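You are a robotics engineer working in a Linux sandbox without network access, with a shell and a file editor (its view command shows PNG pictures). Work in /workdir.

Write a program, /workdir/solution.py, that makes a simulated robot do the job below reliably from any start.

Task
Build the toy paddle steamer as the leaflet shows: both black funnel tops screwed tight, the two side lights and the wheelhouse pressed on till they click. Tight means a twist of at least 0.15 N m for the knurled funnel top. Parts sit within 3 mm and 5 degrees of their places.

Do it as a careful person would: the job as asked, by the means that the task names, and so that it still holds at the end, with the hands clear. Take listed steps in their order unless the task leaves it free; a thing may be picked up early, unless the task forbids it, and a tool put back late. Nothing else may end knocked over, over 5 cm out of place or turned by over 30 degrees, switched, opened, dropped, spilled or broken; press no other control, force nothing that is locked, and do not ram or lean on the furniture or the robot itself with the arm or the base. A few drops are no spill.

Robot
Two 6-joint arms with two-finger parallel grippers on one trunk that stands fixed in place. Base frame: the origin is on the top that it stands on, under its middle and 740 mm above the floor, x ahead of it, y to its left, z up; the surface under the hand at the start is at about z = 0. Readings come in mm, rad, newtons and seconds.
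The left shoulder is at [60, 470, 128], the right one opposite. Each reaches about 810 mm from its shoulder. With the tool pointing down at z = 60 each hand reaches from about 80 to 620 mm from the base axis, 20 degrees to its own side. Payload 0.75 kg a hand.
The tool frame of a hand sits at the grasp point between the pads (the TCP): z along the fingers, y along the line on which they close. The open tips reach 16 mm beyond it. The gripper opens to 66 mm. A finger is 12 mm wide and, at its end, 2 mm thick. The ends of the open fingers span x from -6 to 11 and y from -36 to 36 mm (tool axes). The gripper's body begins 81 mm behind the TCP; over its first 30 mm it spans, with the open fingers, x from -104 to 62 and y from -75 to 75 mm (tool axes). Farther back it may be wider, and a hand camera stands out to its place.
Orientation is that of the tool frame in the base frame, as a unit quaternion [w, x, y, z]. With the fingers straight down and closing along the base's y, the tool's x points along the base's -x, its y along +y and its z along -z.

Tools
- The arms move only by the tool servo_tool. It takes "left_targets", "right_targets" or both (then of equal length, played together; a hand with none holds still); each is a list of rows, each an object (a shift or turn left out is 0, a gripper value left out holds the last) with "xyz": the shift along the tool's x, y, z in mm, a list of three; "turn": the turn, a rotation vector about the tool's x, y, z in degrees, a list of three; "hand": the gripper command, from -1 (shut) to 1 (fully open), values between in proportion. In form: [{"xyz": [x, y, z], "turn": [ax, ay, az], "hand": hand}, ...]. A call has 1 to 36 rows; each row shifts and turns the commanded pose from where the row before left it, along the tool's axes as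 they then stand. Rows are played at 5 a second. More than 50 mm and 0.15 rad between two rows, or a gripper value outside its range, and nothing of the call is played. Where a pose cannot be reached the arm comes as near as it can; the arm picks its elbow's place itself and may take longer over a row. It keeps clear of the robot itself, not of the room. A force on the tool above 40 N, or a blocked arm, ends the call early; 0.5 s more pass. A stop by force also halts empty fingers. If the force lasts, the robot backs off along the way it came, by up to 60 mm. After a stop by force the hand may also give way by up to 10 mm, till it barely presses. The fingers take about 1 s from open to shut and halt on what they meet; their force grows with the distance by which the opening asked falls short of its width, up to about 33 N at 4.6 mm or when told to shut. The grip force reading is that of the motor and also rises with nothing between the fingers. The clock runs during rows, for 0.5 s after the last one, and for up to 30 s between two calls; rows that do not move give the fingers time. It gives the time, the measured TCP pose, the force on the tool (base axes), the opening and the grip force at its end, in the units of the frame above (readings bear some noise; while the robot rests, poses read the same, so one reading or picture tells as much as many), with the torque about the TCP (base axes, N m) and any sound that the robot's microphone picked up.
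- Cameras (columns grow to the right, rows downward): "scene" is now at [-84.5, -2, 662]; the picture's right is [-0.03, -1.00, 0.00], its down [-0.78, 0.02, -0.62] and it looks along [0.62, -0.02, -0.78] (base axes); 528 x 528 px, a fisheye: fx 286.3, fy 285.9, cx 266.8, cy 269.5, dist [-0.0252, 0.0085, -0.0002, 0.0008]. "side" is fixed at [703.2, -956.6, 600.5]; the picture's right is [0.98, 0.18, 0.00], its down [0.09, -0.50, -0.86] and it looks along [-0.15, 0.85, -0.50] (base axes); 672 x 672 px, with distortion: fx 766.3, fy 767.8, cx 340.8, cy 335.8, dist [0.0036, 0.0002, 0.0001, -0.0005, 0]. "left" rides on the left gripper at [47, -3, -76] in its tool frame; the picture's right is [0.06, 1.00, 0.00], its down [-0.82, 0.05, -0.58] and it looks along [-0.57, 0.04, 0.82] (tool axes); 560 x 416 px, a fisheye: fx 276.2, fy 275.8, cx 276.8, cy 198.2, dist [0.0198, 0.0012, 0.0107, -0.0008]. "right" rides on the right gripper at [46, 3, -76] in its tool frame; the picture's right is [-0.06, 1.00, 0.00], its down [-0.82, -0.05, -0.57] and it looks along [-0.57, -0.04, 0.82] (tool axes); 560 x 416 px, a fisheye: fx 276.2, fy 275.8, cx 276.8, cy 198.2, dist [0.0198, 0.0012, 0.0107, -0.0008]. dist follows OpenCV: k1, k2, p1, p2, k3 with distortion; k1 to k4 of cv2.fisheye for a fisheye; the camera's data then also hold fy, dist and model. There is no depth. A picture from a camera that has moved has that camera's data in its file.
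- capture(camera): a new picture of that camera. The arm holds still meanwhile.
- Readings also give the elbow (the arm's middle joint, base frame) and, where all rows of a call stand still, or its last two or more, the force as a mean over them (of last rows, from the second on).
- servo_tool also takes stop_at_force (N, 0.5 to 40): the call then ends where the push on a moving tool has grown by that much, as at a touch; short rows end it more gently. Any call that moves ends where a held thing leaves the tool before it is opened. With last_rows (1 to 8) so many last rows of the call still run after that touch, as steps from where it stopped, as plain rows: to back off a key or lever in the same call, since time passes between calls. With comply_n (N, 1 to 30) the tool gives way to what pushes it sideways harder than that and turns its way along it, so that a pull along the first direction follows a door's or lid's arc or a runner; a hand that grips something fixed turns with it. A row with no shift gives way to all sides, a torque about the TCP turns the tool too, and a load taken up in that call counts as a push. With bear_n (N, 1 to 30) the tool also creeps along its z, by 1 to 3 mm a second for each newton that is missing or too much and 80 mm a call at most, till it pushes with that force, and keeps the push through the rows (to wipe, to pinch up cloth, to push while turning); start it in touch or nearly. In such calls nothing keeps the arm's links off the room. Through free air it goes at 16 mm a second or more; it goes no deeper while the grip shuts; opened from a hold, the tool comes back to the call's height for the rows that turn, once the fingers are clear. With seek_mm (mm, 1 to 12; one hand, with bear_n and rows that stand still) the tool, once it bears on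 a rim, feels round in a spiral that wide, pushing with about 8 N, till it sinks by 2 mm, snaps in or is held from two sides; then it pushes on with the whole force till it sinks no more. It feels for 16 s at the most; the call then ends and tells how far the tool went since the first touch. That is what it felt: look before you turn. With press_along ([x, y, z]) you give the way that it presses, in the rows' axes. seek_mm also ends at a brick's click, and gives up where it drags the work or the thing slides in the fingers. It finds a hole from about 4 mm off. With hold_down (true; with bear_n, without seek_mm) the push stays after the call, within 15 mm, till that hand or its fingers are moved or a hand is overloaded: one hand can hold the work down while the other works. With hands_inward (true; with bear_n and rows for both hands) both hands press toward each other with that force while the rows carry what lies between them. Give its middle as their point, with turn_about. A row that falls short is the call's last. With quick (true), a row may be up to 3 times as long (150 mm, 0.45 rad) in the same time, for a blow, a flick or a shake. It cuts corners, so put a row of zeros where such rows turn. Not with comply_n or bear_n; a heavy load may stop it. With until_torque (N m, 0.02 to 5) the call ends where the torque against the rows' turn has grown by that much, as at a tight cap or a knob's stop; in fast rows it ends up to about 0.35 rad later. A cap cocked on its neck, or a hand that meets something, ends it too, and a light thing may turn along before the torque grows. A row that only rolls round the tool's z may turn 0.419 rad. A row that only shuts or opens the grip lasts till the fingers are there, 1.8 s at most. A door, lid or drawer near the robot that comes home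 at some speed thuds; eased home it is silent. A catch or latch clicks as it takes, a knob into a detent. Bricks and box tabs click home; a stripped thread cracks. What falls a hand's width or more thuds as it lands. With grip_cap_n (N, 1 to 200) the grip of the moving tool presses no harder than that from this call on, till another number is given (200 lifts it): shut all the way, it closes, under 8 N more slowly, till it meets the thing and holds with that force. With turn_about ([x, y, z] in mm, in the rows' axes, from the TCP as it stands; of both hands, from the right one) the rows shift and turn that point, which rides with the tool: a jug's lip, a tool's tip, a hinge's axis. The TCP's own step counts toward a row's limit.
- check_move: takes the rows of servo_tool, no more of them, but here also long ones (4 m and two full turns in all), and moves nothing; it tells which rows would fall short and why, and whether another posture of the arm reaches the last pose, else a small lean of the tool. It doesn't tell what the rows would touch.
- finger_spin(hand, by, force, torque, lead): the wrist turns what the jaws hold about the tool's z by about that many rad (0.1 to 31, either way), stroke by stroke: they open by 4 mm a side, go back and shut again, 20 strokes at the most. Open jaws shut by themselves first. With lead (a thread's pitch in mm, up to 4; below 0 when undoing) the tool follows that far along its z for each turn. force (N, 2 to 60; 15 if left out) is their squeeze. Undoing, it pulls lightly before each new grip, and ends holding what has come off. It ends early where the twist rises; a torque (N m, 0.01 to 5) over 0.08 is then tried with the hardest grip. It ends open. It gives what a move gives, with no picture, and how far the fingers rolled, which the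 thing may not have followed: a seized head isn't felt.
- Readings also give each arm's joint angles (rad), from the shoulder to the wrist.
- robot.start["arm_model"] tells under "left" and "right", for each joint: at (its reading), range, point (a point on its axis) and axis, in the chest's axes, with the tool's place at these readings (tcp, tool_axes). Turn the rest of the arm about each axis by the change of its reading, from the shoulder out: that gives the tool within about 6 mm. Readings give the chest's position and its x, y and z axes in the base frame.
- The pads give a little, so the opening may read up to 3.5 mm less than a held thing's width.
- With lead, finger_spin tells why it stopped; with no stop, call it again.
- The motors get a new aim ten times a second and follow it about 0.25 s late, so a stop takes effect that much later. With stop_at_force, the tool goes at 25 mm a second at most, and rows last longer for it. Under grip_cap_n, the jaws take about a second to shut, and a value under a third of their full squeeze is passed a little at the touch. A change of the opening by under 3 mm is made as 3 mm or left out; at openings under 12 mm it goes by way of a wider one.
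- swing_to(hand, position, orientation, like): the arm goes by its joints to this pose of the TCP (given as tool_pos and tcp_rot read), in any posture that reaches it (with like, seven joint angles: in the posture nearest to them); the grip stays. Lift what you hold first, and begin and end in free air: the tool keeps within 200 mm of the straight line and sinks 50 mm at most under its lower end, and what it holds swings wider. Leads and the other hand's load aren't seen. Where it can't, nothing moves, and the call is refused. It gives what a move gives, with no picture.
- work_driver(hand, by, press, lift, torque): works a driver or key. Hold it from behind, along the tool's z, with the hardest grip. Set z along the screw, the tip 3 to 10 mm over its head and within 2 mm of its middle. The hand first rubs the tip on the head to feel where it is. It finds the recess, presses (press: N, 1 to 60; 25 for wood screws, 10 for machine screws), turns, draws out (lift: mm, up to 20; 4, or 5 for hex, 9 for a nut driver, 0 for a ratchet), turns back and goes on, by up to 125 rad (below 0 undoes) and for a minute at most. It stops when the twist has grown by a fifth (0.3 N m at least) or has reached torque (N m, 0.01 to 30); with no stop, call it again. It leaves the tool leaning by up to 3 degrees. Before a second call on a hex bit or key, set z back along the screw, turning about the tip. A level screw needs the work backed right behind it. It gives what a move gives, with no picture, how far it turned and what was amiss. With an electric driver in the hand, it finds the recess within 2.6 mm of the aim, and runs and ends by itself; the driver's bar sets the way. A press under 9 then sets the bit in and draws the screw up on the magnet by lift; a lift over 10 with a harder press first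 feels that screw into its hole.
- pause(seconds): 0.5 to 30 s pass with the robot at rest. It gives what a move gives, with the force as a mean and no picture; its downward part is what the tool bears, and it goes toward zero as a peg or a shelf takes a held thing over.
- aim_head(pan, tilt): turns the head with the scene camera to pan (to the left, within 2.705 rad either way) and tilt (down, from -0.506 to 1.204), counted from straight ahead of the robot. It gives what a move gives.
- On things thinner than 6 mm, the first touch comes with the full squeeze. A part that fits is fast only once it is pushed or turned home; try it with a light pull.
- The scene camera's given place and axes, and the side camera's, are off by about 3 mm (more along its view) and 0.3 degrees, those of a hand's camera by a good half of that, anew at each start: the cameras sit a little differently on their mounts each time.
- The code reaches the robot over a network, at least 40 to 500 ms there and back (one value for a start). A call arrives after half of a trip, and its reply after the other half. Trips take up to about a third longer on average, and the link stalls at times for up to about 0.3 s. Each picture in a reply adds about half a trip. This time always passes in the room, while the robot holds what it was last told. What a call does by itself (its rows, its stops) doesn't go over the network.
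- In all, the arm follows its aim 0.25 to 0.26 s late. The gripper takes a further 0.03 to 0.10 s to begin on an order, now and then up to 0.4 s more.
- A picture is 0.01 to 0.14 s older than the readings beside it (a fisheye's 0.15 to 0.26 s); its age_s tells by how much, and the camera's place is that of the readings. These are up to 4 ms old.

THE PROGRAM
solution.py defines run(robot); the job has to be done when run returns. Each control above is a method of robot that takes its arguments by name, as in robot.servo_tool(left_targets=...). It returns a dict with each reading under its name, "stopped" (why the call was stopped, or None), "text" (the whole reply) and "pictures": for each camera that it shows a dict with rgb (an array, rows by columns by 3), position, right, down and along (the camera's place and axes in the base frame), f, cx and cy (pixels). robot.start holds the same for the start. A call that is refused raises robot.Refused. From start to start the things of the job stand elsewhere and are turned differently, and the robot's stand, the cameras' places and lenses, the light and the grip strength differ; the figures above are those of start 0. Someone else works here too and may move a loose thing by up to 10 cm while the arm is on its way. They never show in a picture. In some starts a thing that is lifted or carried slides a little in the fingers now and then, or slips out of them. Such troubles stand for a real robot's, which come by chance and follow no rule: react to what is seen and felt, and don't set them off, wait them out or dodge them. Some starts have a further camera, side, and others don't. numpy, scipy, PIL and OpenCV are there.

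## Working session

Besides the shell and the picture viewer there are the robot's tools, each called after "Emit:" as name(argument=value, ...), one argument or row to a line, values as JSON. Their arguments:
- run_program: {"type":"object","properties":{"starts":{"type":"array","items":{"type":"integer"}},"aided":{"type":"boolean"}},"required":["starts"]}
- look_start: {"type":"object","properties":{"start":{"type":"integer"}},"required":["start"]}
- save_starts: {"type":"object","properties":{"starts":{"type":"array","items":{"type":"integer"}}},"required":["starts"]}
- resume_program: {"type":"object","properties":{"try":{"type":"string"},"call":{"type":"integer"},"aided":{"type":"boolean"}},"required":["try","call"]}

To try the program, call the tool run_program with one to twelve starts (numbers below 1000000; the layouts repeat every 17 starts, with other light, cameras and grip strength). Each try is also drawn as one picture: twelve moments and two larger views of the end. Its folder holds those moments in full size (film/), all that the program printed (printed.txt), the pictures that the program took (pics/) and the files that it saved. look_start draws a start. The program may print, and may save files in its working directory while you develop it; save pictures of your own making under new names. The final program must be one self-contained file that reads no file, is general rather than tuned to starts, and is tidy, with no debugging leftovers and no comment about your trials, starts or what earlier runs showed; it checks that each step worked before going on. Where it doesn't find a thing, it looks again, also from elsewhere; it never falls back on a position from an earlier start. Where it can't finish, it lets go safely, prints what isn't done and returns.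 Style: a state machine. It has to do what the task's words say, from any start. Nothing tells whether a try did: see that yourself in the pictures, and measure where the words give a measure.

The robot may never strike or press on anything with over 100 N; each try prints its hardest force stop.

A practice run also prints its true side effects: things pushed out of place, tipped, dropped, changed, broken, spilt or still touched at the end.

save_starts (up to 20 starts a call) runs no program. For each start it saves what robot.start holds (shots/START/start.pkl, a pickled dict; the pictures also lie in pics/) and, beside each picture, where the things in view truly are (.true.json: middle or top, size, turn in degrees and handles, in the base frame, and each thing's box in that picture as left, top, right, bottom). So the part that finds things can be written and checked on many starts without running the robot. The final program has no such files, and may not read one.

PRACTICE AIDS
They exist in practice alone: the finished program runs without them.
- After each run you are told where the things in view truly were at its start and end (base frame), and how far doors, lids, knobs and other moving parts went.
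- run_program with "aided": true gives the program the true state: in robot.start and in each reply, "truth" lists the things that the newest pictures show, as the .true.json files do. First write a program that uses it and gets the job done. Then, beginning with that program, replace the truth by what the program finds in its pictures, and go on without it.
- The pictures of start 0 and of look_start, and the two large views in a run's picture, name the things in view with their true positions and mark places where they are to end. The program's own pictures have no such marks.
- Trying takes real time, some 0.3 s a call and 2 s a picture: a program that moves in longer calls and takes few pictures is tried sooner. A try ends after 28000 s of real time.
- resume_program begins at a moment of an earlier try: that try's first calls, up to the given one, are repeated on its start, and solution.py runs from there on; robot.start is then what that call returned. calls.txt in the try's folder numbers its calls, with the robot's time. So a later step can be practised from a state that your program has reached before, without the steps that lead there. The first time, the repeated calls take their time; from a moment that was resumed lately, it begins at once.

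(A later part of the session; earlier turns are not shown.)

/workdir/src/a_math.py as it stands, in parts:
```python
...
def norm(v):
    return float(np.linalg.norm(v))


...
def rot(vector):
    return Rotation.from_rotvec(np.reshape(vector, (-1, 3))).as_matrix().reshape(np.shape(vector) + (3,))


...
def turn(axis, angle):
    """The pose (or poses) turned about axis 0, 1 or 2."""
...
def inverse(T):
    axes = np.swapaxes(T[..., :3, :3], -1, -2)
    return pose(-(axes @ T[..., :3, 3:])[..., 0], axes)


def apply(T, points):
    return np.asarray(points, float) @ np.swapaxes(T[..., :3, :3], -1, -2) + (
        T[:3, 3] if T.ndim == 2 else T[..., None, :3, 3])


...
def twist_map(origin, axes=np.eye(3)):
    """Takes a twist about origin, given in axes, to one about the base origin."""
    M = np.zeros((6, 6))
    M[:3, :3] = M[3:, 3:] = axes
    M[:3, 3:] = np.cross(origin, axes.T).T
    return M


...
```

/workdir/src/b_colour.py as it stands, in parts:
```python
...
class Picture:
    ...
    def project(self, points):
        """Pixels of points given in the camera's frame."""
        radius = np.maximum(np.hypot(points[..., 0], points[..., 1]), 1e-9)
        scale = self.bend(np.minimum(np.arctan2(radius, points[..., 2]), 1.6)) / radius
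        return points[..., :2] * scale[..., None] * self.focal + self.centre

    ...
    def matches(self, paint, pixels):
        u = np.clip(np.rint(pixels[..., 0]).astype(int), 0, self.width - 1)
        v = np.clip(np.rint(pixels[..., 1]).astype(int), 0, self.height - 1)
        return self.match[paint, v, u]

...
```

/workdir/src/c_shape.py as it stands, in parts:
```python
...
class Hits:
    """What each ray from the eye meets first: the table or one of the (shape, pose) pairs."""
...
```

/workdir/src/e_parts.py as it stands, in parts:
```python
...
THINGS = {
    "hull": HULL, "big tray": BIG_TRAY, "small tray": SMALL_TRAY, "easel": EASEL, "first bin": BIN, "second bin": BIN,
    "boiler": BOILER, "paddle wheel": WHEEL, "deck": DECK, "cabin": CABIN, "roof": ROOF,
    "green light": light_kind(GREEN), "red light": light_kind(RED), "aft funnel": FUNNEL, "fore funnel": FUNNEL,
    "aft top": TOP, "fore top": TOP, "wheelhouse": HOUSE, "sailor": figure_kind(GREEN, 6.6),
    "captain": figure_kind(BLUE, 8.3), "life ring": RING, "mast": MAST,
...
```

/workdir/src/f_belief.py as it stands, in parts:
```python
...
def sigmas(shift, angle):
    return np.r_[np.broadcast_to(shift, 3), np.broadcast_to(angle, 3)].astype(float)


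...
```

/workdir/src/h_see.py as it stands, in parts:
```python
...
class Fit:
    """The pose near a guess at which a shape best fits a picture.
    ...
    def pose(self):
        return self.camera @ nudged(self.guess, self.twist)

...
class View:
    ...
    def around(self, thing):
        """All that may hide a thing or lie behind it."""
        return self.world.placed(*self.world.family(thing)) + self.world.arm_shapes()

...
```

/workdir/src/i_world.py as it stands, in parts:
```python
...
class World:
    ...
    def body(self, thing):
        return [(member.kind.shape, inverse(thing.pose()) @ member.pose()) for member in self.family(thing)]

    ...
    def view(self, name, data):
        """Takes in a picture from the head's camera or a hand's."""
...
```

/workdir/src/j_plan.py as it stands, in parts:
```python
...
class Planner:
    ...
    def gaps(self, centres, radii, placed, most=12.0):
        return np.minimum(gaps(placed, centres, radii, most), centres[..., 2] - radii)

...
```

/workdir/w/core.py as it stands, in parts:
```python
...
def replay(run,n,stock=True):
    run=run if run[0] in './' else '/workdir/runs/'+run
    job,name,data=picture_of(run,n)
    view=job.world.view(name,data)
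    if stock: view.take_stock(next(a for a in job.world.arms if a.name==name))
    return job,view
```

```bash
cd /workdir/src; cat f_belief.py d_edges.py; sed -n 60,208p c_shape.py; grep -n "def \|^[A-Z]" a_math.py b_colour.py | cut -c1-150
```

```text
# ---------------------------------------------------------------------------
# Belief: one Kalman filter over the arms' errors, the cameras and all things
# ---------------------------------------------------------------------------

class Belief:
    """The joint uncertainty of all frames; each frame keeps its own best guess."""

    def __init__(self):
        self.frames = []
        self.cov = np.zeros((0, 0))

    def enrol(self, frame):
        self.frames.append(frame)
        self.cov = np.pad(self.cov, (0, 6))
        return slice(len(self.cov) - 6, len(self.cov))

    def relative(self, thing, camera):
        """How the errors move a thing, about its own origin, in a camera's axes."""
        about = twist_map(thing.pose()[:3, 3], camera.pose()[:3, :3])
        return np.linalg.solve(about, thing.slope() - camera.slope())

    def learn(self, slope, noise, weight, pull):
        """Takes in a measurement of slope @ errors, given as information matrix and vector.

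        A large correction leaves a little doubt behind, as the slopes hold only nearby.
        """
        shared = self.cov @ slope.T
        gain = shared @ np.linalg.inv(np.eye(len(slope)) + weight @ (slope @ shared + noise))
        self.cov -= gain @ weight @ shared.T
        self.cov = (self.cov + self.cov.T) / 2
        change = gain @ pull
        self.cov += np.diag((0.06 * change) ** 2)
        for frame in self.frames:
            frame.nudge(change[frame.span])


class Frame:
    """An uncertain pose, relative to a parent frame or to the robot's base."""

    lenience = 0.0

    def __init__(self, belief, parent=None, local=np.eye(4), sigma=0.0):
        self.belief, self.span = belief, belief.enrol(self)
        self.put(parent, local, sigma)

    def put(self, parent, local, sigma, axes=np.eye(3)):
        self.parent, self.local = parent, local
        self.belief.cov[self.span] = self.belief.cov[:, self.span] = 0
        self.loosen(sigma, axes)

    def loosen(self, sigma, axes=np.eye(3)):
        root = twist_map(np.zeros(3), axes) * sigma
        self.belief.cov[self.span, self.span] += root @ root.T

    def pose(self):
        return self.local if self.parent is None else self.parent.pose() @ self.local

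    def rides_on(self, other):
        return self.parent is not None and (self.parent is other or self.parent.rides_on(other))

    def slope(self):
        """How the errors move this frame, as a twist about the base origin."""
        above = np.eye(4) if self.parent is None else self.parent.pose()
        slope = np.zeros((6, len(self.belief.cov))) if self.parent is None else self.parent.slope()
        slope[:, self.span] = self.own_slope(above)
        return slope

    def own_slope(self, above):
        return twist_map(apply(above, self.local[:3, 3]), above[:3, :3])

    def nudge(self, change):
        self.local = nudged(self.local, change)


class Thing(Frame):
    def __init__(self, belief, name, kind):
        super().__init__(belief)
        self.name, self.kind = name, kind
        self.found, self.trust = False, 0.0

    def placed(self):
        return self.kind.shape, self.pose()

    def jolt(self):
        """How far a knock may shift it: on its floor, on the boat, or between the fingers."""
        if self.parent is None:
            return resting_sigmas(self.kind, self.local, 4) / (1, 1, 1, 1, 1, 3)
        return sigmas(2, 0.05) if isinstance(self.parent, Thing) else sigmas((3, 0.2, 3), (0.03, 0.2, 0.03))


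def sigmas(shift, angle):
    return np.r_[np.broadcast_to(shift, 3), np.broadcast_to(angle, 3)].astype(float)


def resting_sigmas(kind, T, shift):
    """How far a thing that rests on a floor may be from a guess; plates may lie across ribs and rims."""
    yaw = 0.001 if kind.round and abs(T[2, 2]) > 0.7 else 0.12 if kind.large else 0.3
    if kind in PLATES:
        return sigmas((shift, shift, 5), (0.06, 0.06, yaw))
    if kind.round:
        return sigmas((shift, shift, 0.6), (0.02, 0.02, yaw))
    return sigmas((shift, shift, 0.3), (0.003, 0.003, yaw))


# ---------------------------------------------------------------------------
# Edges: where a model says they are, and where the picture has them
# ---------------------------------------------------------------------------

class Outline:
    """The visible edge points of the first of the placed shapes, with the paint on either side."""

    def __init__(self, picture, camera, placed, spacing, side=1.6):
        shape, T = placed[0]
        self.picture = picture
        eye = camera[:3, 3]
        found = [solid.edges(apply(inverse(T), eye)) for solid in shape.solids]
        rows = np.vstack([rows[seen] for rows, seen in found])
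        owner = np.concatenate([np.full(seen.sum(), n) for n, (_, seen) in enumerate(found)])
        self.points, self.tangents = rows[:, :3], rows[:, 3:]
        self.move(inverse(camera) @ T)
        keep = np.flatnonzero(picture.inside(self.pixels))
        direction = heading(self.across[keep]) % np.pi // 0.8
        cells = (self.pixels[keep] // spacing) @ [4, 4000] + direction
        keep = keep[np.unique(cells, return_index=True)[1]] if spacing > 3 else keep
        pixels, across = self.pixels[keep], self.across[keep]
        probes = picture.rays(np.vstack([pixels - side * across, pixels + side * across]))
        hits = Hits(placed, eye, probes @ camera[:3, :3].T)
        depth, paint, rise, body, solid = (
            v.reshape(2, -1) for v in (hits.depth, hits.paint, hits.rise, hits.body, hits.solid))
        own = (body == 0) & (solid == owner[keep])
        distance = np.linalg.norm(self.seen_at[keep], axis=1)
        hidden = (depth < distance - np.where(own, 12, 2.5)).any(0) | (paint == UNSEEN).any(0)
        shaded = own.all(0) & (np.abs(rise[0] - rise[1]) > 0.7) & (paint[0] > UNSEEN)
        useful = own.any(0) & ~hidden & ((paint[0] != paint[1]) | shaded) & (paint.max(0) > UNSEEN)
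        cells = (pixels // spacing) @ [400, 400000] + paint.T @ [1, 20]
        chosen = np.flatnonzero(useful)[np.unique(cells[useful], return_index=True)[1]]
        self.rows = keep[chosen]
        self.points, self.tangents = self.points[self.rows], self.tangents[self.rows]
        self.paint, self.own = paint[:, chosen], body[:, chosen] == 0
        self.step = np.where(self.paint[0] == self.paint[1], np.sign(rise[1] - rise[0])[chosen], 0)
        self.move(inverse(camera) @ T)

    def __len__(self):
        return len(self.points)

    def move(self, in_camera):
        """Projects the points anew, for another pose of the shape in the camera's frame."""
        self.seen_at = apply(in_camera, self.points)
        self.pixels = self.picture.project(self.seen_at)
        run = self.picture.project(self.seen_at + 0.1 * self.tangents @ in_camera[:3, :3].T) - self.pixels
        self.across = unit(run[:, ::-1] * [1, -1])

    def slopes(self):
        """Pixels across each edge for one mm along each axis of the camera."""
        moved = self.picture.project(self.seen_at + 0.01 * np.eye(3)[:, None])
        return ((moved - self.pixels) * self.across).sum(2).T * 100

    def agreement(self, pixels, *sides):
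        """How well the paints on both sides fit, for edges at pixels (..., point, 2), at the best of some distances."""
        fit = 1.0
        for a, b in ((0, 1), (1, 0)):
            at = pixels + (a - b) * np.reshape(sides, (-1,) + (1,) * pixels.ndim) * self.across
            match = self.picture.matches(self.paint[a], at)
            unlike = 1 - self.picture.matches(self.paint[b], at)
            known = self.paint[a] > UNSEEN
            background = np.maximum(match, (0.4 + 0.5 * self.picture.matches(SHADOW, at)) * unlike)
            other = np.where(self.own[a] | (self.paint[a] == self.paint[b]), match, background)
            fit = fit * np.where(known, other, np.where(self.paint[a] == HOLE, 0.6 + 0.4 * unlike, unlike)).max(0)
        return fit

    def measure(self, reach):
        """Offsets of the picture's edges along the normals, how sure each is, and whether it is lit."""
        steps = np.arange(-reach - 1.5, reach + 1.6, 0.5)
        line = self.pixels + steps[:, None, None] * self.across
        run = self.across[:, ::-1] * [0.8, -0.8]
        strip = sum(self.picture.colours(line + k * run) for k in (-1, 0, 1)) / 3
        change = strip[2:] - strip[:-2]
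        strength = np.linalg.norm(change, axis=2) / np.sqrt(np.abs(strip[1:-1].max(2)) + 0.15)
        darker_hole = (self.paint[0] == HOLE) * 1.0 - (self.paint[1] == HOLE)
        wanted = np.where(np.maximum(*self.paint) == WHITE, self.step + darker_hole, self.step)
        before, middle, after = strength[:-2], strength[1:-1], strength[2:]
        peak = (middle > before) & (middle >= after) & (change[1:-1].sum(2) * wanted >= 0)
        offsets = steps[2:-2, None] + 0.25 * (before - after) / np.minimum(before - 2 * middle + after, -1e-9)
        sure = peak * middle ** 2 / (middle ** 2 + 0.06 ** 2) * self.agreement(line[2:-2], 2.0, 3.5)
        best = (sure * np.exp(-0.5 * (steps[2:-2, None] / reach) ** 2)).argmax(0)
        column = np.arange(len(self))
        sure = sure[best, column]
        lit = np.maximum(np.clip(strip.max((0, 2)) / 0.12 - 0.6, 0, 1), sure)
        return np.where(sure > 0.15, offsets[best, column], 0), np.where(sure > 0.15, sure, 0), lit
        entering = np.where(slope < 0, depth, -np.inf)
        near, rise = entering.max(1), self.normals[entering.argmax(1), 2]
        far = np.where(slope >= 0, depth, np.inf).min(1)
        paint = np.full(len(rays), self.paint)
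        where = eye[:2] + near[:, None] * rays[:, :2]
        for x, y, radius, spot in self.spots:
            paint[(np.hypot(where[:, 0] - x, where[:, 1] - y) < radius) & (rise > 0.99)] = spot
        return np.where((near < far) & (near > 0), near, np.inf), paint, rise


class Lathe:
    """An upright solid of revolution; its profile lists (radius, z, paint) from below."""

    def __init__(self, profile, x=0.0, y=0.0, spacing=2.0):
        self.axis = np.array([x, y, 0.0])
        table = np.array(profile, float)
        self.start, self.end = table[:-1, :2], table[1:, :2]
        self.paints = table[1:, 2].astype(int)
        self.run = unit(self.end - self.start)
        self.length = np.linalg.norm(self.end - self.start, axis=1)
        self.normal = np.c_[self.run[:, 1], -self.run[:, 0]]
        self.low, self.high = table[:, 1].min(), table[:, 1].max()
        self.width = table[:, 0].max()
        self.centre = np.array([x, y, (self.low + self.high) / 2])
        self.radius = np.hypot(self.width, (self.high - self.low) / 2)
        rows = []
        for i in range(1, len(self.start)):
            points, tangents, out = circle(x, y, self.start[i, 1], self.start[i, 0], spacing)
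            a, b = (out * n[0] + UP * n[1] for n in self.normal[i - 1:i + 1])
            sharp = self.normal[i - 1] @ self.normal[i] < 0.3
            rows.append(edge_rows(points, tangents, a, b, sharp or self.paints[i - 1] != self.paints[i]))
        self.rows = np.vstack(rows)
        walls = [(i, s) for i in np.flatnonzero(self.normal[:, 0] > 0.2) for s in spread(self.length[i], spacing)]
        self.wall = np.array([i for i, _ in walls])
        self.wall_points = np.array([self.start[i] + s * (self.end[i] - self.start[i]) for i, s in walls])

    def edges(self, eye):
        local = eye - self.axis
        (r, z), (a, b) = self.wall_points.T, self.normal[self.wall].T
        cosine = (a * r - b * (local[2] - z)) / (a * max(norm(local[:2]), 1e-6))
        found, seen = [self.rows[:, :6]], [facing_edges(self.rows, eye)]
        for side in (-1, 1):
            angle = heading(local) + side * np.arccos(np.clip(cosine, -1, 1))
            out = np.c_[np.cos(angle), np.sin(angle), np.zeros(len(r))]
            run = self.run[self.wall]
            found.append(np.hstack([self.axis + out * r[:, None] + np.outer(z, UP),
                                    out * run[:, :1] + UP * run[:, 1:]]))
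            seen.append(np.abs(cosine) < 0.95)
        return np.vstack(found), np.concatenate(seen)

    def distance(self, points):
        out = np.hypot(points[:, 0] - self.axis[0], points[:, 1] - self.axis[1]) - self.width
        over = np.maximum(points[:, 2] - self.high, self.low - points[:, 2])
        return np.where((out > 0) & (over > 0), np.hypot(out, over), np.maximum(out, over))

    def meet(self, eye, rays):
        o = eye - self.axis
        a, b = self.normal.T
        level = (self.normal * self.start).sum(1) - b * o[2]
        dz = rays[:, 2:]
        qa = a * a * (rays[:, :2] ** 2).sum(1, keepdims=True) - (b * dz) ** 2
        qb = a * a * (rays[:, :2] @ o[:2])[:, None] + level * b * dz
        square = qb * qb - qa * (a * a * (o[:2] @ o[:2]) - level ** 2)
        root = np.sqrt(np.where(np.abs(a) < 1e-6, 0, np.where(square < 0, np.nan, square)))
        qa = np.where(qa == 0, 1e-12, qa)
        depth = np.stack([(-qb - root) / qa, (-qb + root) / qa])
        dr = np.hypot(o[0] + depth * rays[:, :1], o[1] + depth * rays[:, 1:2]) - self.start[:, 0]
        dh = o[2] + depth * dz - self.start[:, 1]
        along = dr * self.run[:, 0] + dh * self.run[:, 1]
        good = (along >= 0) & (along <= self.length) & (np.abs(dr * a + dh * b) < 0.01) & (depth > 0)
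        depth = np.where(good, depth, np.inf).min(0)
        face = depth.argmin(1)
        return depth.min(1), self.paints[face], b[face]


class Shape:
    """Solids that move together, with a ball that holds them all."""

    def __init__(self, *solids):
        self.solids = solids
        self.points = np.vstack([solid.rows[:, :3] for solid in solids])
        self.low, self.high = self.points.min(0), self.points.max(0)
        self.centre = (self.low + self.high) / 2
        self.radius = np.linalg.norm(self.points - self.centre, axis=1).max() + 4


def prism(outline, low, high, paint, *spots, **options):
    return Block([(x, y, z) for x, y in outline for z in (low, high)], paint, spots, **options)


def box(xs, ys, zs, paint, **options):
    return prism([(x, y) for x in xs for y in ys], *zs, paint, **options)


def rod(radius, low, high, paint, x=0.0, y=0.0, spacing=2.0):
    return Lathe([(0, low, paint), (radius, low, paint), (radius, high, paint), (0, high, paint)], x, y, spacing)


def mirrored(half):
    return [(x, side * y) for x, y in half for side in (-1, 1)]


def rounded(back, front, width, radius):
    arc = [(radius * (1 - np.cos(a)), width - radius * (1 - np.sin(a))) for a in np.linspace(0, np.pi / 2, 4)]
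    return mirrored([(back + x, y) for x, y in arc] + [(front - x, y) for x, y in arc])


class Hits:
    """What each ray from the eye meets first: the table or one of the (shape, pose) pairs."""

    def __init__(self, placed, eye, rays):
        depth = -eye[2] / np.minimum(rays[:, 2], -1e-9)
        table = on_table(eye + depth[:, None] * rays)
        self.depth = np.where(table, depth, np.inf)
        self.paint = np.where(table, WOOD, ANY)
        self.rise = table * 1.0
        self.body = np.full(len(rays), -1)
        self.solid = np.full(len(rays), -1)
        for index, (shape, T) in enumerate(placed):
            local_eye, local_rays = (eye - T[:3, 3]) @ T[:3, :3], rays @ T[:3, :3]
            for number, solid in enumerate(shape.solids if self.near(shape, local_eye, local_rays).size else ()):
                near = self.near(solid, local_eye, local_rays)
                if near.size:
                    depth, paint, rise = solid.meet(local_eye, local_rays[near])
                    first = depth < self.depth[near]
                    hit = near[first]
                    self.depth[hit], self.paint[hit], self.rise[hit] = depth[first], paint[first], rise[first] * T[2, 2]
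                    self.body[hit], self.solid[hit] = index, number

    @staticmethod
    def near(ball, eye, rays):
        offset = ball.centre - eye
        return np.flatnonzero(offset @ offset - np.maximum(rays @ offset, 0) ** 2 < ball.radius ** 2 + 1)


def gaps(placed, centres, radii, most=30.0):
    """How far each ball is from the nearest of the (shape, pose) pairs, up to a most."""
    points = centres.reshape(-1, 3)
    radii = np.broadcast_to(radii, centres.shape[:-1]).ravel()
    gap = np.full(len(points), most)
    for shape, T in placed:
        offset = points - apply(T, shape.centre)
        near = np.flatnonzero(np.einsum("ij,ij->i", offset, offset) < (shape.radius + radii + most) ** 2)
        local = (points[near] - T[:3, 3]) @ T[:3, :3]
        close = np.maximum(shape.low - local, local - shape.high).max(1) < radii[near] + most
        near, local = near[close], local[close]
        for solid in shape.solids if near.size else ():
            gap[near] = np.minimum(gap[near], solid.distance(local) - radii[near])
    return gap.reshape(centres.shape[:-1])
a_math.py:17:UP = np.array([0.0, 0.0, 1.0])
a_math.py:20:def unit(v):
a_math.py:24:def norm(v):
a_math.py:28:def wrap(angle):
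a_math.py:32:def heading(v):
a_math.py:36:def between(a, b):
a_math.py:41:def rot(vector):
a_math.py:45:def rotvec(matrix):
a_math.py:49:def pose(place=(0, 0, 0), axes=None):
a_math.py:58:def turn(axis, angle):
a_math.py:67:def inverse(T):
a_math.py:72:def apply(T, points):
a_math.py:77:def raised(T, height):
a_math.py:81:def backed(T, distance):
a_math.py:86:def nudged(T, twist):
a_math.py:91:def difference(A, B):
a_math.py:96:def twist_map(origin, axes=np.eye(3)):
a_math.py:104:def aligned(T, axis, direction):
a_math.py:110:def spread(length, spacing):
a_math.py:116:def grid(*values):
b_colour.py:11:PAINTS = {
b_colour.py:30:USUAL_COLOURS = {WOOD: (0.562, 0.41, 0.275), TEAL: (0.414, 0.60, 0.63)}
b_colour.py:31:TABLE_DEPTH, TABLE_HALF_WIDTH = 700, 780
b_colour.py:34:def on_table(points, margin=0.0):
b_colour.py:39:def camera_pose(data):
b_colour.py:44:def paint_matches(rgb, paints, shade=1.0):
b_colour.py:66:    def __init__(self, data):
b_colour.py:75:    def cast(self, camera, gain, placed):
b_colour.py:96:    def balance(self, gain):
b_colour.py:100:    def regions(self, paint):
b_colour.py:112:    def bend(self, angle):
b_colour.py:117:    def project(self, points):
b_colour.py:123:    def rays(self, pixels):
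b_colour.py:131:    def inside(self, pixels, margin=4):
b_colour.py:136:    def matches(self, paint, pixels):
b_colour.py:141:    def colours(self, pixels):
```

```bash
cd /workdir/src; cat b_colour.py; cat ../w/ed.py; cat ../w/t24.py; cat ../w/stats.py
```

```text
# ---------------------------------------------------------------------------
# Colours and pictures
# ---------------------------------------------------------------------------

(ANY, HOLE, UNSEEN, WOOD, TEAL, BLUE, RED, YELLOW, TAN, GREEN, ORANGE,
 WHITE, GREY, PALE, STEEL, BLACK, SKIN, GLOSSY_BLACK, GLARING_YELLOW, SHADOW) = range(20)

# For each paint: hue and its leeway (degrees), saturation range, brightness range.
PAINTS = {
    WOOD: (28, 5, 0.30, 0.70, 0.15, 0.85),
    TEAL: (189, 7, 0.20, 0.70, 0.08, 1.00),
    BLUE: (220, 7, 0.30, 1.00, 0.09, 1.00),
    RED: (1, 6, 0.45, 1.00, 0.12, 1.00),
    YELLOW: (44, 8, 0.58, 1.00, 0.15, 1.00),
    TAN: (40, 4, 0.33, 0.62, 0.45, 1.00),
    GREEN: (130, 16, 0.33, 1.00, 0.09, 1.00),
    ORANGE: (24, 5, 0.70, 1.00, 0.50, 1.00),
    WHITE: (0, 180, 0.00, 0.18, 0.35, 1.00),
    GREY: (0, 180, 0.00, 0.28, 0.10, 0.60),
    PALE: (0, 180, 0.00, 0.25, 0.15, 1.00),
    STEEL: (0, 180, 0.00, 0.35, 0.08, 1.00),
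    BLACK: (0, 180, 0.00, 1.00, 0.00, 0.24),
    SKIN: (26, 8, 0.25, 0.60, 0.22, 1.00),
    GLOSSY_BLACK: (0, 180, 0.00, 0.10, 0.00, 0.58),
    GLARING_YELLOW: (52, 6, 0.33, 1.00, 0.30, 1.00),
    SHADOW: (0, 180, 0.00, 1.00, 0.00, 0.00),
}
USUAL_COLOURS = {WOOD: (0.562, 0.41, 0.275), TEAL: (0.414, 0.60, 0.63)}
TABLE_DEPTH, TABLE_HALF_WIDTH = 700, 780


def on_table(points, margin=0.0):
    x, y = points[..., 0], points[..., 1]
    return (x > margin) & (x < TABLE_DEPTH - margin) & (np.abs(y) < TABLE_HALF_WIDTH - margin)


def camera_pose(data):
    u, _, vt = np.linalg.svd(np.array([data["right"], data["down"], data["along"]], float).T)
    return pose(data["position"], u @ vt)


def paint_matches(rgb, paints, shade=1.0):
    """How well each pixel fits each of the paints, from 0 to 1; shade lets them be darker."""
    hue, saturation, value = cv2.split(cv2.cvtColor(rgb, cv2.COLOR_RGB2HSV))
    grain = 0.012 / (value + 0.01)
    hue_blur, saturation_blur = 2 + 60 * grain / (saturation + 0.05), 0.06 + grain
    match = np.zeros((SHADOW + 1,) + hue.shape, np.float32)
    for paint in paints:
        middle, leeway, pale, vivid, dark, bright = PAINTS[paint]
        off = (np.maximum(180 - np.abs(np.abs(hue - middle) - 180) - leeway, 0) / hue_blur) ** 2
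        off += (np.maximum(np.maximum(pale - saturation, saturation - vivid), 0) / saturation_blur) ** 2
        off += (np.maximum(shade * dark - value, 0) / (0.2 * shade * dark + 0.001)) ** 2
        if bright < 1:
            off += (np.maximum(value - bright, 0) / 0.07) ** 2
        match[paint] = np.exp(-0.5 * np.minimum(off, 30))
    match[GLOSSY_BLACK] = np.maximum(match[GLOSSY_BLACK], match[BLACK])
    match[YELLOW] = np.maximum(match[YELLOW], match[GLARING_YELLOW])
    return match


class Picture:
    """One picture, with its lens and with how well each pixel matches each paint."""

    def __init__(self, data):
        self.raw = cv2.GaussianBlur(data["rgb"].astype(np.float32) / 255, (0, 0), 0.6)
        self.height, self.width = self.raw.shape[:2]
        self.focal = np.array([data["f"], data.get("fy", data["f"])])
        self.centre = np.array([data["cx"], data["cy"]])
        self.dist = np.array(data["dist"], float)
        self.read_pose = camera_pose(data)
        self.rgb = self.match = None

    def cast(self, camera, gain, placed):
        """The gain that gives table and trays their usual colours, and its weight.

        The placed shapes are left out, and so are deep shadows; wood's glare misleads.
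        """
        u, v = grid(np.arange(4, self.width, 6), np.arange(4, self.height, 6))
        rays = self.rays(np.c_[u, v]) @ camera[:3, :3].T
        floor = camera[:3, 3] - rays * (camera[2, 3] / np.minimum(rays[:, 2:], -1e-6))
        lit = np.abs(self.raw[v, u].max(1) - 0.62) < 0.36
        samples = self.raw[v, u][on_table(floor, 20) & lit & (Hits(placed, camera[:3, 3], rays).body < 0)]
        weight = 0.001
        for _ in range(3 if len(samples) else 0):
            match = paint_matches(samples[None] * np.float32(gain), USUAL_COLOURS)[:, 0]
            wood, teal = (np.log(usual / (samples[match[paint] > 0.2] + 0.005)) for paint, usual in USUAL_COLOURS.items())
            teal = teal[teal[:, 1] < np.log(gain[1]) + 0.6]
            both = np.vstack([wood, teal])
            if len(both) > 150:
                tint, weight = (teal, 1) if len(teal) > 80 else (both, 0.1)
                gain = np.exp(np.median(tint - tint[:, 1:2], 0) + np.median(both[:, 1]))
        return gain, weight

    def balance(self, gain):
        self.rgb = self.raw * np.float32(gain)
        self.match = paint_matches(self.rgb, PAINTS, 0.55)

    def regions(self, paint):
        """The rows and columns of each region that has a paint; tan is also told from wood that looks like it."""
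        match = paint_matches(self.rgb, [paint, WOOD])
        for least in [np.maximum(match[WOOD], 0.5)] * (paint == TAN) + [0.5]:
            mask = cv2.morphologyEx(np.uint8(match[paint] > least), cv2.MORPH_OPEN, np.ones((2, 2), np.uint8))
            if paint == TEAL:
                mask = cv2.morphologyEx(mask, cv2.MORPH_CLOSE, np.ones((15, 15), np.uint8))
            _, labels, stats, _ = cv2.connectedComponentsWithStats(mask)
            for label in np.argsort(-stats[1:, 4])[:25] + 1:
                if stats[label, 4] >= 12:
                    yield np.nonzero(labels == label)

    def bend(self, angle):
        square = angle * angle
        k = self.dist
        return angle * (1 + square * (k[0] + square * (k[1] + square * (k[2] + square * k[3]))))

    def project(self, points):
        """Pixels of points given in the camera's frame."""
        radius = np.maximum(np.hypot(points[..., 0], points[..., 1]), 1e-9)
        scale = self.bend(np.minimum(np.arctan2(radius, points[..., 2]), 1.6)) / radius
        return points[..., :2] * scale[..., None] * self.focal + self.centre

    def rays(self, pixels):
        """Unit rays through pixels, in the camera's frame."""
        flat = (np.asarray(pixels, float) - self.centre) / self.focal
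        bent = np.maximum(np.linalg.norm(flat, axis=-1, keepdims=True), 1e-9)
        angles = np.linspace(0, 1.6, 400)
        angle = np.interp(bent, self.bend(angles), angles)
        return np.concatenate([flat / bent * np.sin(angle), np.cos(angle)], -1)

    def inside(self, pixels, margin=4):
        u, v = pixels[..., 0], pixels[..., 1]
        return ((u > margin) & (v > margin) & (u < self.width - 1 - margin) & (v < self.height - 1 - margin)
                & (np.linalg.norm((pixels - self.centre) / self.focal, axis=-1) < 1.05))

    def matches(self, paint, pixels):
        u = np.clip(np.rint(pixels[..., 0]).astype(int), 0, self.width - 1)
        v = np.clip(np.rint(pixels[..., 1]).astype(int), 0, self.height - 1)
        return self.match[paint, v, u]

    def colours(self, pixels):
        pixels = pixels.astype(np.float32)
        return cv2.remap(self.rgb, pixels[..., 0], pixels[..., 1], cv2.INTER_CUBIC, borderMode=cv2.BORDER_REPLICATE)
def sub(f,a,b,n=1):
    f='/workdir/src/'+f+('' if f.endswith('.py') else '.py')
    s=open(f).read(); assert s.count(a)>=1,(f,a); open(f,'w').write(s.replace(a,b) if n==0 else s.replace(a,b,n))
def cut(f,a,b,new):
    f='/workdir/src/'+f+('' if f.endswith('.py') else '.py')
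    s=open(f).read(); i=s.index(a); j=s.index(b,i) if b else len(s); open(f,'w').write(s[:i]+new+s[j:])
from core import *
import sys
job,v=replay(sys.argv[1],int(sys.argv[2]))
W=job.world;th=W.things[sys.argv[3]];th.found=False
print('easel',station(W.things['easel'].pose()),'hull',station(W.hull.pose()))
for paint in th.kind.patches:
  for count,rays,whole in v.blobs(paint):
    print('blob',count,whole,v.picture.project(rays.mean(0)@v.camera.pose()[:3,:3]))
    for T in v.guesses(th.kind,paint,count,rays):
        f=v.try_pose(th,T,2+.1*th.kind.shape.radius);T2=f.pose()
        print('  ',T[:3,3],T2[:3,3],T2[:3,2],'%.2f %d'%(f.score,f.count),f.good,v.fits_in(th,T2),v.convincing(f,th,rays), 'dist %.0f'%norm(f.guess[:3,3]))
import sys,re,glob,collections
R=collections.defaultdict(list)
for d in sorted(glob.glob('/workdir/runs/%s_*'%sys.argv[1])):
    part=None;cur=[]
    for l in open(d+'/dev.txt'):
        m=re.match(r'\[\d+ \d+\] INSERT (.*) try',l)
        if m: part=m.group(1)
        m=re.search(r'lower from \S+ to \S+ (\w+) h (\S+)',l)
        if m:
            if m.group(1)=='False': cur.append('%.0f'%float(m.group(2)))
            else: R[part].append(d.split('start')[1]+':'+','.join(cur) if cur else '.');cur=[]
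for p,v in R.items(): print('%-13s'%p,' '.join(v))
```

```bash
cd /workdir/w; sed -n 1,58p ../src/c_shape.py; sed -n 1,118p ../src/a_math.py | grep -v '^$' | head -95; python stats.py 032; python stats.py 027
```

```text
# ---------------------------------------------------------------------------
# Solids: what a ray meets, which edges a camera can see, how near a point is
# ---------------------------------------------------------------------------

def circle(x, y, z, radius, spacing=2.0):
    """Points, tangents and outward directions round a level circle."""
    count = int(np.clip(2 * np.pi * radius / spacing, 12, 48))
    a = np.arange(count) * 2 * np.pi / count
    out = np.c_[np.cos(a), np.sin(a), np.zeros(count)]
    return out * radius + [x, y, z], np.cross(UP, out), out


def edge_rows(points, tangent, face_a, face_b, crease):
    """One row for each edge point; a crease also shows with both faces in view."""
    columns = [np.broadcast_to(v, points.shape) for v in (points, tangent, face_a, face_b)]
    return np.hstack(columns + [np.full((len(points), 1), float(crease))])


def facing_edges(rows, eye):
    sight = eye - rows[:, :3]
    a = (sight * rows[:, 6:9]).sum(1) > 0
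    b = (sight * rows[:, 9:12]).sum(1) > 0
    return (a != b) | (a & b & (rows[:, 12] > 0))


class Block:
    """A convex solid; spots (x, y, radius, paint) are holes or marks on its top."""

    def __init__(self, corners, paint, spots=(), spacing=4.0, margin=0.0):
        self.corners = corners = np.array(corners, float)
        self.paint, self.spots = paint, spots
        skin = ConvexHull(corners)
        planes = np.unique(skin.equations.round(6) + 0.0, axis=0)
        self.normals, self.offsets = planes[:, :3], margin - planes[:, 3]
        self.centre = (corners.min(0) + corners.max(0)) / 2
        self.radius = np.linalg.norm(corners - self.centre, axis=1).max() + 2 * margin
        rows = []
        for facet, others in enumerate(skin.neighbors):
            for k, other in enumerate(others):
                a, b = skin.equations[[facet, other], :3]
                if other > facet and a @ b < 0.99999:
                    start, end = corners[np.delete(skin.simplices[facet], k)]
                    points = start + np.outer(spread(norm(end - start), spacing), end - start)
                    rows.append(edge_rows(points, unit(end - start), a, b, max(a[2], b[2]) > 0.99))
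        for x, y, radius, _ in spots:
            rows.append(edge_rows(*circle(x, y, corners[:, 2].max(), radius)[:2], UP, UP, True))
        self.rows = np.vstack(rows)

    def edges(self, eye):
        return self.rows[:, :6], facing_edges(self.rows, eye)

    def distance(self, points):
        return (points @ self.normals.T - self.offsets).max(1)

    def meet(self, eye, rays):
        slope = rays @ self.normals.T
from contextlib import suppress
from functools import partial
import cv2
import numpy as np
from scipy.sparse import coo_matrix
from scipy.sparse.csgraph import dijkstra
from scipy.spatial import ConvexHull
from scipy.spatial.transform import Rotation
# ---------------------------------------------------------------------------
# Rigid motions (mm and rad; a pose is a 4 x 4 matrix, a twist is shift + turn)
# ---------------------------------------------------------------------------
rad = np.radians
UP = np.array([0.0, 0.0, 1.0])
def unit(v):
    return v / np.maximum(np.linalg.norm(v, axis=-1, keepdims=True), 1e-12)
def norm(v):
    return float(np.linalg.norm(v))
def wrap(angle):
    return (angle + np.pi) % (2 * np.pi) - np.pi
def heading(v):
    return np.arctan2(v[..., 1], v[..., 0])
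def between(a, b):
    """The angle between unit vectors."""
    return np.arccos(np.clip((a * b).sum(-1), -1, 1))
def rot(vector):
    return Rotation.from_rotvec(np.reshape(vector, (-1, 3))).as_matrix().reshape(np.shape(vector) + (3,))
def rotvec(matrix):
    return Rotation.from_matrix(matrix).as_rotvec()
def pose(place=(0, 0, 0), axes=None):
    place = np.asarray(place, float)
    T = np.zeros(place.shape[:-1] + (4, 4))
    T[..., :3, :3] = np.eye(3) if axes is None else axes
    T[..., :3, 3] = place
    T[..., 3, 3] = 1
    return T
def turn(axis, angle):
    """The pose (or poses) turned about axis 0, 1 or 2."""
    T = pose(np.zeros(np.shape(angle) + (3,)))
    i, j = (axis + 1) % 3, (axis + 2) % 3
    T[..., i, i] = T[..., j, j] = np.cos(angle)
    T[..., j, i], T[..., i, j] = np.sin(angle), -np.sin(angle)
    return T
def inverse(T):
    axes = np.swapaxes(T[..., :3, :3], -1, -2)
    return pose(-(axes @ T[..., :3, 3:])[..., 0], axes)
def apply(T, points):
    return np.asarray(points, float) @ np.swapaxes(T[..., :3, :3], -1, -2) + (
        T[:3, 3] if T.ndim == 2 else T[..., None, :3, 3])
def raised(T, height):
    return pose(np.multiply.outer(height, UP)) @ T
def backed(T, distance):
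    """A tool pose drawn back along its fingers."""
    return T @ pose(np.multiply.outer(distance, -UP))
def nudged(T, twist):
    """T shifted, and turned about its own origin, in its parent's axes."""
    return pose(T[:3, 3] + twist[..., :3], rot(twist[..., 3:]) @ T[:3, :3])
def difference(A, B):
    """The twist that nudges B into A."""
    return np.r_[A[:3, 3] - B[:3, 3], rotvec(A[:3, :3] @ B[:3, :3].T)]
def twist_map(origin, axes=np.eye(3)):
    """Takes a twist about origin, given in axes, to one about the base origin."""
    M = np.zeros((6, 6))
    M[:3, :3] = M[3:, 3:] = axes
    M[:3, 3:] = np.cross(origin, axes.T).T
    return M
def aligned(T, axis, direction):
    """T turned the short way until one of its axes has the direction."""
    swing = unit(np.cross(T[:3, axis], direction)) * between(T[:3, axis], direction)
    return nudged(T, np.r_[0, 0, 0, swing])
def spread(length, spacing):
    """Evenly spaced fractions of a length."""
    count = max(1, int(length / spacing + 0.37))
    return (np.arange(count) + 0.5) / count
def grid(*values):
    """All combinations of the values, as one flat array for each."""
    return [v.ravel() for v in np.meshgrid(*values, indexing="ij")]
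boiler        . . . . . . . 67:4 . . . .
paddle wheel  . . . . . . . . . . .
green light   . . . . . . . . . . 81:10,10
red light     . . . 52:10 . . . . . . 81:10
deck          . . . . . . . . . . .
cabin         . . . . . . . . . . .
roof          . . . . . . . . . .
aft funnel    . . . . . . . . . .
fore funnel   . . . . . . . . . .
aft top       . . . . . . . . 72:10 .
fore top      . . . . 53:12 . . . . .
wheelhouse    . . . . . . . . . .
sailor        . . 51:8,8 . . . 59:9,8 . . .
captain       . . . . . . . . . .
life ring     . . . . . . . . . .
mast          . . . . 53:19 . . . . . .
boiler        . . . . . . . 50:12 . . . . . 64:5
paddle wheel  . . . . . . . . . . . .
green light   . . . . . . . . . . . .
red light     . . . 43:7 . 45:10 46:10,11,11,12,7 . . . . .
deck          . . . . . . . . . 55:11 . .
cabin         . . . . . . . 50:81 . . . .
roof          . . . . . . . . . . . .
aft funnel    . . . . . . . . . . .
fore funnel   . . . . . . . . . . .
aft top       . . . . . . . . . . .
fore top      . . . . . . . . . .
wheelhouse    . . . . . . . . . .
sailor        40:6 . . 44:7 . . . . . .
captain       . . . . . . . . . .
life ring     . . . . . . . . . .
mast          . . . . . . 50:20 . 58:18,18 .
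```

```bash
cd /workdir/w; cat > rum.py <<'E'
class Clue:
    """Where a view shows a thing's paints though something else should be there, and where it does not show them."""

    def __init__(self, view, thing):
        self.picture, self.camera, self.others = view.picture, view.camera.pose(), view.around(thing)
        picture = self.picture
        pixels = np.stack(np.meshgrid(np.arange(0, picture.width, 2), np.arange(0, picture.height, 2)), -1)
        hits = Hits(self.others, self.camera[:3, 3], picture.rays(pixels.reshape(-1, 2)) @ self.camera[:3, :3].T)
        self.depth, paint = hits.depth.reshape(pixels.shape[:2]), hits.paint.reshape(pixels.shape[:2])
        shown = np.max([picture.matches(own, pixels) for own in thing.kind.shape.paints], 0)
        expected = np.where(paint > UNSEEN, picture.matches(paint, pixels), 0.8)
        lit = np.clip(picture.rgb[::2, ::2].max(2) / 0.12 - 0.6, BLACK in thing.kind.patches, 1)
        self.worth = (shown * (2 - expected) - 1) * lit * picture.inside(pixels) * (paint != UNSEEN)

    def weigh(self, points):
        """How much speaks for the thing's being at each of these points."""
        seen_at = apply(inverse(self.camera), points)
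        u, v = np.moveaxis(np.clip(np.rint(self.picture.project(seen_at) / 2), 0, np.array(self.depth.shape[::-1]) - 1).astype(int), -1, 0)
        return self.worth[v, u] * (np.linalg.norm(seen_at, axis=-1) < self.depth[v, u] + 3)

    def places(self, random, count):
        """Points at which the thing may be."""
        v, u = np.nonzero(cv2.erode(np.uint8((self.worth > 0.5) & (self.depth < 500)), np.ones((2, 2), np.uint8)))
        if not len(u):
            return np.zeros((0, 3))
        k = random.integers(len(u), size=count)
        rays = self.picture.rays(2 * np.c_[u[k], v[k]]) @ self.camera[:3, :3].T
        return self.camera[:3, 3] + rays * (self.depth[v[k], u[k]] - random.uniform(5, 100, count))[:, None]


def rummage(world, clues, thing):
    random, shape = np.random.default_rng(0), thing.kind.shape
    pairs = shape.points[random.integers(len(shape.points), size=(2, 60))] - shape.centre
    inside = pairs[0] + random.uniform(0.05, 0.5, (60, 1)) * (pairs[1] - pairs[0])
    places = np.vstack([clue.places(random, 2000) for clue in clues])
    poses = pose(places, Rotation.random(len(places), random).as_matrix())
    placed = world.placed(thing)
    for reach in 0.75 ** np.arange(12):
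        points = apply(poses, inside)
        worth = sum(clue.weigh(points) for clue in clues).mean(1) / len(clues)
        best = np.argsort(-worth)[:400]
        room = np.minimum(gaps(placed, points[best], 0), points[best, :, 2])
        worth = worth[best] + np.minimum(room, 0).mean(1) / 2 - np.maximum(room.min(1) - 5, 0) / 50
        order = np.argsort(-worth)[:50]
        found, worth = poses[best[order]], worth[order]
        steps = random.standard_normal((50, 40, 6)) * reach * sigmas(4 + 0.15 * shape.radius, 0.4) * (np.arange(40) > 0)[:, None]
        poses = pose(found[:, None, :3, 3] + steps[..., :3], rot(steps[..., 3:]) @ found[:, None, :3, :3]).reshape(-1, 4, 4)
    return found[0] @ pose(-shape.centre), worth[0]
E
cat > t53.py <<'E'
from core import *
import sys,time
exec(open('rum.py').read())
for k in set(THINGS.values()):
    k.shape.paints=sorted({int(p) for s in k.shape.solids for p in (s.paints if hasattr(s,'paints') else [s.paint]) if p>UNSEEN})
run,name=sys.argv[1:3];clues=[]
for n in range(int(sys.argv[3]),int(sys.argv[4])+1):
    job,v=replay(run,n);W=job.world;th=W.things[name];th.found=False
    t=time.time();clues.append(Clue(v,th));t1=time.time()-t
    if len(clues)<2: continue
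    T,worth=rummage(W,clues[-3:],th)
    c=clues[-1];root=twist_map(np.zeros(3),c.camera[:3,:3].T)*sigmas(3,.1)
    out=[]
    for flip in [np.eye(4),turn(0,np.pi),turn(1,np.pi),turn(2,np.pi)]:
        T1=T@pose(th.kind.shape.centre)@flip@pose(-th.kind.shape.centre)
        f=Fit(c.picture,c.camera,W.body(th),T1,c.others,0,root@root.T);out.append(f)
    f=max(out,key=lambda f:f.score-2.5/max(f.count,1))
    print(n,'worth %.2f'%worth,apply(T,th.kind.shape.centre).round(),T[:3,2],T[:3,0],'| fit',['%.2f'%f.score for f in out],f.count,apply(f.pose(),th.kind.shape.centre).round(),f.pose()[:3,2],f.pose()[:3,0],'%.1fs %.1fs'%(t1,time.time()-t))
E
python t53.py 032_start70 roof 77 95 & python t53.py 032_start67 boiler 38 52 > o67.txt; wait; cat o67.txt
```

```text
78 worth 0.74 [345. -72.  74.] [-0.86  0.43  0.27] [-0.46 -0.44 -0.77] | fit ['0.66', '0.78', '0.78', '0.81'] 99.70683 [344. -74.  72.] [-0.84  0.31  0.45] [0.54 0.37 0.75] 0.1s 1.5s
79 worth 0.78 [350. -77.  69.] [ 0.81 -0.49 -0.32] [-0.53 -0.39 -0.75] | fit ['0.66', '0.53', '0.65', '0.65'] 81.39154 [353. -77.  67.] [ 0.83 -0.33 -0.45] [-0.55 -0.37 -0.74] 0.1s 1.8s
80 worth 0.80 [352. -78.  66.] [ 0.81 -0.43 -0.41] [-0.57 -0.36 -0.74] | fit ['0.58', '0.45', '0.56', '0.57'] 79.001205 [353. -76.  67.] [ 0.84 -0.31 -0.45] [-0.54 -0.39 -0.74] 0.1s 1.8s
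81 worth 0.68 [353. -80.  66.] [ 0.79 -0.46 -0.4 ] [-0.56 -0.29 -0.78] | fit ['0.75', '0.55', '0.69', '0.74'] 43.402077 [353. -79.  66.] [ 0.84 -0.31 -0.45] [-0.54 -0.37 -0.75] 0.3s 2.3s
82 worth 0.58 [342. -78.  70.] [-0.85  0.25  0.47] [0.53 0.45 0.72] | fit ['0.64', '0.42', '0.30', '0.47'] 37.728138 [344. -76.  73.] [-0.84  0.26  0.48] [0.55 0.38 0.74] 0.1s 1.1s
83 worth 0.57 [331. -72.  65.] [-0.95 -0.02  0.31] [0.22 0.67 0.71] | fit ['0.44', '0.55', '0.48', '0.35'] 65.498505 [340. -72.  64.] [ 0.92 -0.08 -0.39] [0.38 0.52 0.77] 0.1s 1.3s
84 worth 0.63 [348. -79.  61.] [ 0.83 -0.31 -0.46] [-0.54 -0.34 -0.76] | fit ['0.56', '0.46', '0.44', '0.54'] 60.676884 [353. -75.  67.] [ 0.85 -0.28 -0.45] [-0.53 -0.38 -0.76] 0.1s 2.2s
85 worth 0.63 [349. -82.  62.] [ 0.86 -0.28 -0.44] [-0.51 -0.28 -0.81] | fit ['0.69', '0.47', '0.72', '0.48'] 56.0 [342. -79.  65.] [-0.86  0.29  0.42] [0.5  0.31 0.81] 0.2s 2.3s
86 worth 0.49 [349. -87.  66.] [ 0.85 -0.3  -0.43] [-0.52 -0.32 -0.79] | fit ['0.41', '0.51', '0.44', '0.46'] 31.976898 [351. -79.  68.] [-0.76  0.56  0.34] [-0.52 -0.19 -0.83] 0.1s 1.9s
87 worth 0.36 [ 341. -103.   81.] [-0.85  0.3   0.44] [0.49 0.75 0.45] | fit ['0.00', '0.00', '0.00', '0.00'] 0 [ 341. -103.   81.] [-0.85  0.3   0.44] [0.49 0.75 0.45] 0.1s 2.0s
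88 worth 0.24 [340. -88.  69.] [-0.82  0.36  0.45] [ 0.41 -0.16  0.9 ] | fit ['0.36', '0.29', '0.17', '0.32'] 12.813327 [345. -87.  68.] [-0.69  0.35  0.63] [ 0.64 -0.11  0.76] 0.1s 1.6s
89 worth 0.30 [345. -44. 108.] [-0.79 -0.38  0.48] [-0.4   0.91  0.08] | fit ['0.47', '0.28', '0.30', '0.59'] 33.831486 [349. -46. 108.] [-0.83 -0.47  0.29] [ 0.44 -0.88 -0.16] 0.1s 1.6s
90 worth 0.52 [351. -79.  65.] [ 0.87 -0.17 -0.46] [-0.49 -0.31 -0.81] | fit ['0.64', '0.50', '0.56', '0.63'] 64.854706 [350. -78.  68.] [ 0.81 -0.34 -0.47] [-0.58 -0.39 -0.72] 0.1s 2.2s
91 worth 0.78 [353. -77.  66.] [ 0.86 -0.24 -0.45] [-0.51 -0.34 -0.79] | fit ['0.84', '0.69', '0.80', '0.83'] 76.92951 [353. -77.  67.] [ 0.83 -0.31 -0.47] [-0.56 -0.37 -0.74] 0.2s 1.8s
92 worth 0.79 [353. -77.  63.] [ 0.86 -0.13 -0.49] [-0.5  -0.33 -0.8 ] | fit ['0.83', '0.69', '0.77', '0.82'] 66.621735 [353. -80.  64.] [ 0.83 -0.3  -0.46] [-0.55 -0.37 -0.75] 0.1s 1.4s
93 worth 0.78 [354. -79.  62.] [ 0.83 -0.36 -0.42] [-0.53 -0.29 -0.8 ] | fit ['0.68', '0.53', '0.65', '0.67'] 77.659195 [354. -76.  66.] [ 0.84 -0.3  -0.46] [-0.55 -0.37 -0.75] 0.1s 1.9s
94 worth 0.70 [354. -79.  63.] [ 0.83 -0.37 -0.42] [-0.54 -0.3  -0.79] | fit ['0.80', '0.52', '0.74', '0.78'] 41.43168 [354. -79.  63.] [ 0.82 -0.31 -0.48] [-0.56 -0.37 -0.74] 0.1s 1.0s
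95 worth 0.62 [352. -80.  67.] [ 0.84 -0.32 -0.43] [-0.53 -0.37 -0.76] | fit ['0.75', '0.58', '0.69', '0.72'] 50.96575 [352. -81.  67.] [ 0.84 -0.32 -0.45] [-0.55 -0.42 -0.73] 0.1s 1.0s
39 worth 0.57 [ 500. -205.   67.] [ 0.45  0.11 -0.88] [-0.89 -0.01 -0.46] | fit ['0.19', '0.18', '0.20', '0.19'] 58.43376 [ 504. -203.   69.] [-0.52 -0.07  0.85] [ 0.86 -0.01  0.52] 0.3s 1.4s
40 worth 0.41 [ 502. -202.   67.] [ 0.39 -0.02 -0.92] [-0.92 -0.01 -0.39] | fit ['0.27', '0.37', '0.34', '0.27'] 38.0 [ 504. -201.   66.] [-0.4  -0.01  0.92] [-0.92  0.01 -0.4 ] 0.2s 1.5s
41 worth 0.41 [ 507. -207.   49.] [-0.52  0.44  0.73] [ 0.51 -0.53  0.68] | fit ['0.51', '0.51', '0.46', '0.53'] 52.97497 [ 505. -207.   48.] [-0.49  0.36  0.79] [-0.55  0.58 -0.6 ] 0.2s 1.3s
42 worth 0.47 [ 511. -192.   50.] [-0.26 -0.87  0.41] [-0.55 -0.22 -0.81] | fit ['0.21', '0.25', '0.26', '0.18'] 35.0 [ 510. -193.   50.] [ 0.25  0.87 -0.41] [0.55 0.22 0.81] 0.1s 1.3s
43 worth 0.52 [ 512. -194.   50.] [-0.34 -0.82  0.46] [-0.47 -0.28 -0.84] | fit ['0.24', '0.38', '0.36', '0.22'] 48.0 [ 507. -193.   46.] [ 0.29  0.8  -0.52] [-0.5  -0.34 -0.8 ] 0.1s 1.5s
44 worth 0.49 [ 515. -206.   51.] [-0.76  0.64 -0.14] [-0.54 -0.73 -0.42] | fit ['0.28', '0.27', '0.24', '0.33'] 56.070038 [ 509. -206.   50.] [-0.78  0.62 -0.11] [0.53 0.74 0.42] 0.2s 1.3s
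45 worth 0.45 [ 518. -206.   51.] [-0.86  0.2   0.48] [-0.51 -0.47 -0.72] | fit ['0.22', '0.27', '0.34', '0.21'] 34.2331 [ 515. -207.   46.] [ 0.77 -0.22 -0.6 ] [0.63 0.44 0.64] 0.1s 1.3s
46 worth 0.47 [ 498. -213.   57.] [ 0.51  0.77 -0.38] [0.24 0.29 0.93] | fit ['0.37', '0.31', '0.32', '0.46'] 21.565048 [ 495. -210.   57.] [ 0.51  0.78 -0.37] [-0.24 -0.28 -0.93] 0.2s 1.5s
47 worth 0.38 [ 506. -209.   54.] [ 0.51  0.79 -0.35] [-0.86  0.47 -0.2 ] | fit ['0.00', '0.00', '0.00', '0.00'] 0 [ 506. -209.   54.] [ 0.51  0.79 -0.35] [-0.86  0.47 -0.2 ] 0.2s 1.7s
48 worth 0.39 [ 509. -206.   58.] [ 0.26  0.69 -0.67] [-0.18 -0.65 -0.74] | fit ['0.27', '0.11', '0.12', '0.23'] 25.0 [ 507. -208.   53.] [ 0.25  0.66 -0.71] [-0.19 -0.69 -0.7 ] 0.2s 2.0s
49 worth 0.52 [ 505. -200.   50.] [ 0.58  0.75 -0.31] [0.26 0.19 0.95] | fit ['0.55', '0.36', '0.31', '0.51'] 24.0 [ 506. -199.   50.] [ 0.57  0.71 -0.42] [0.33 0.28 0.9 ] 0.2s 1.8s
50 worth 0.72 [ 503. -205.   52.] [ 0.63  0.68 -0.39] [0.3  0.25 0.92] | fit ['0.38', '0.37', '0.33', '0.35'] 24.0 [ 504. -204.   55.] [-0.61 -0.66  0.43] [0.33 0.28 0.9 ] 0.2s 1.4s
51 worth 0.52 [ 506. -199.   53.] [ 0.73  0.4  -0.56] [ 0.63 -0.05  0.77] | fit ['0.00', '0.00', '0.00', '0.00'] 0 [ 506. -199.   53.] [ 0.73  0.4  -0.56] [ 0.63 -0.05  0.77] 0.2s 1.8s
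52 worth 0.03 [ 426. -459.   16.] [ 0.19  0.94 -0.27] [-0.37 -0.19 -0.91] | fit ['0.00', '0.00', '0.00', '0.00'] 0 [ 426. -459.   16.] [ 0.19  0.94 -0.27] [-0.37 -0.19 -0.91] 0.1s 0.9s
```

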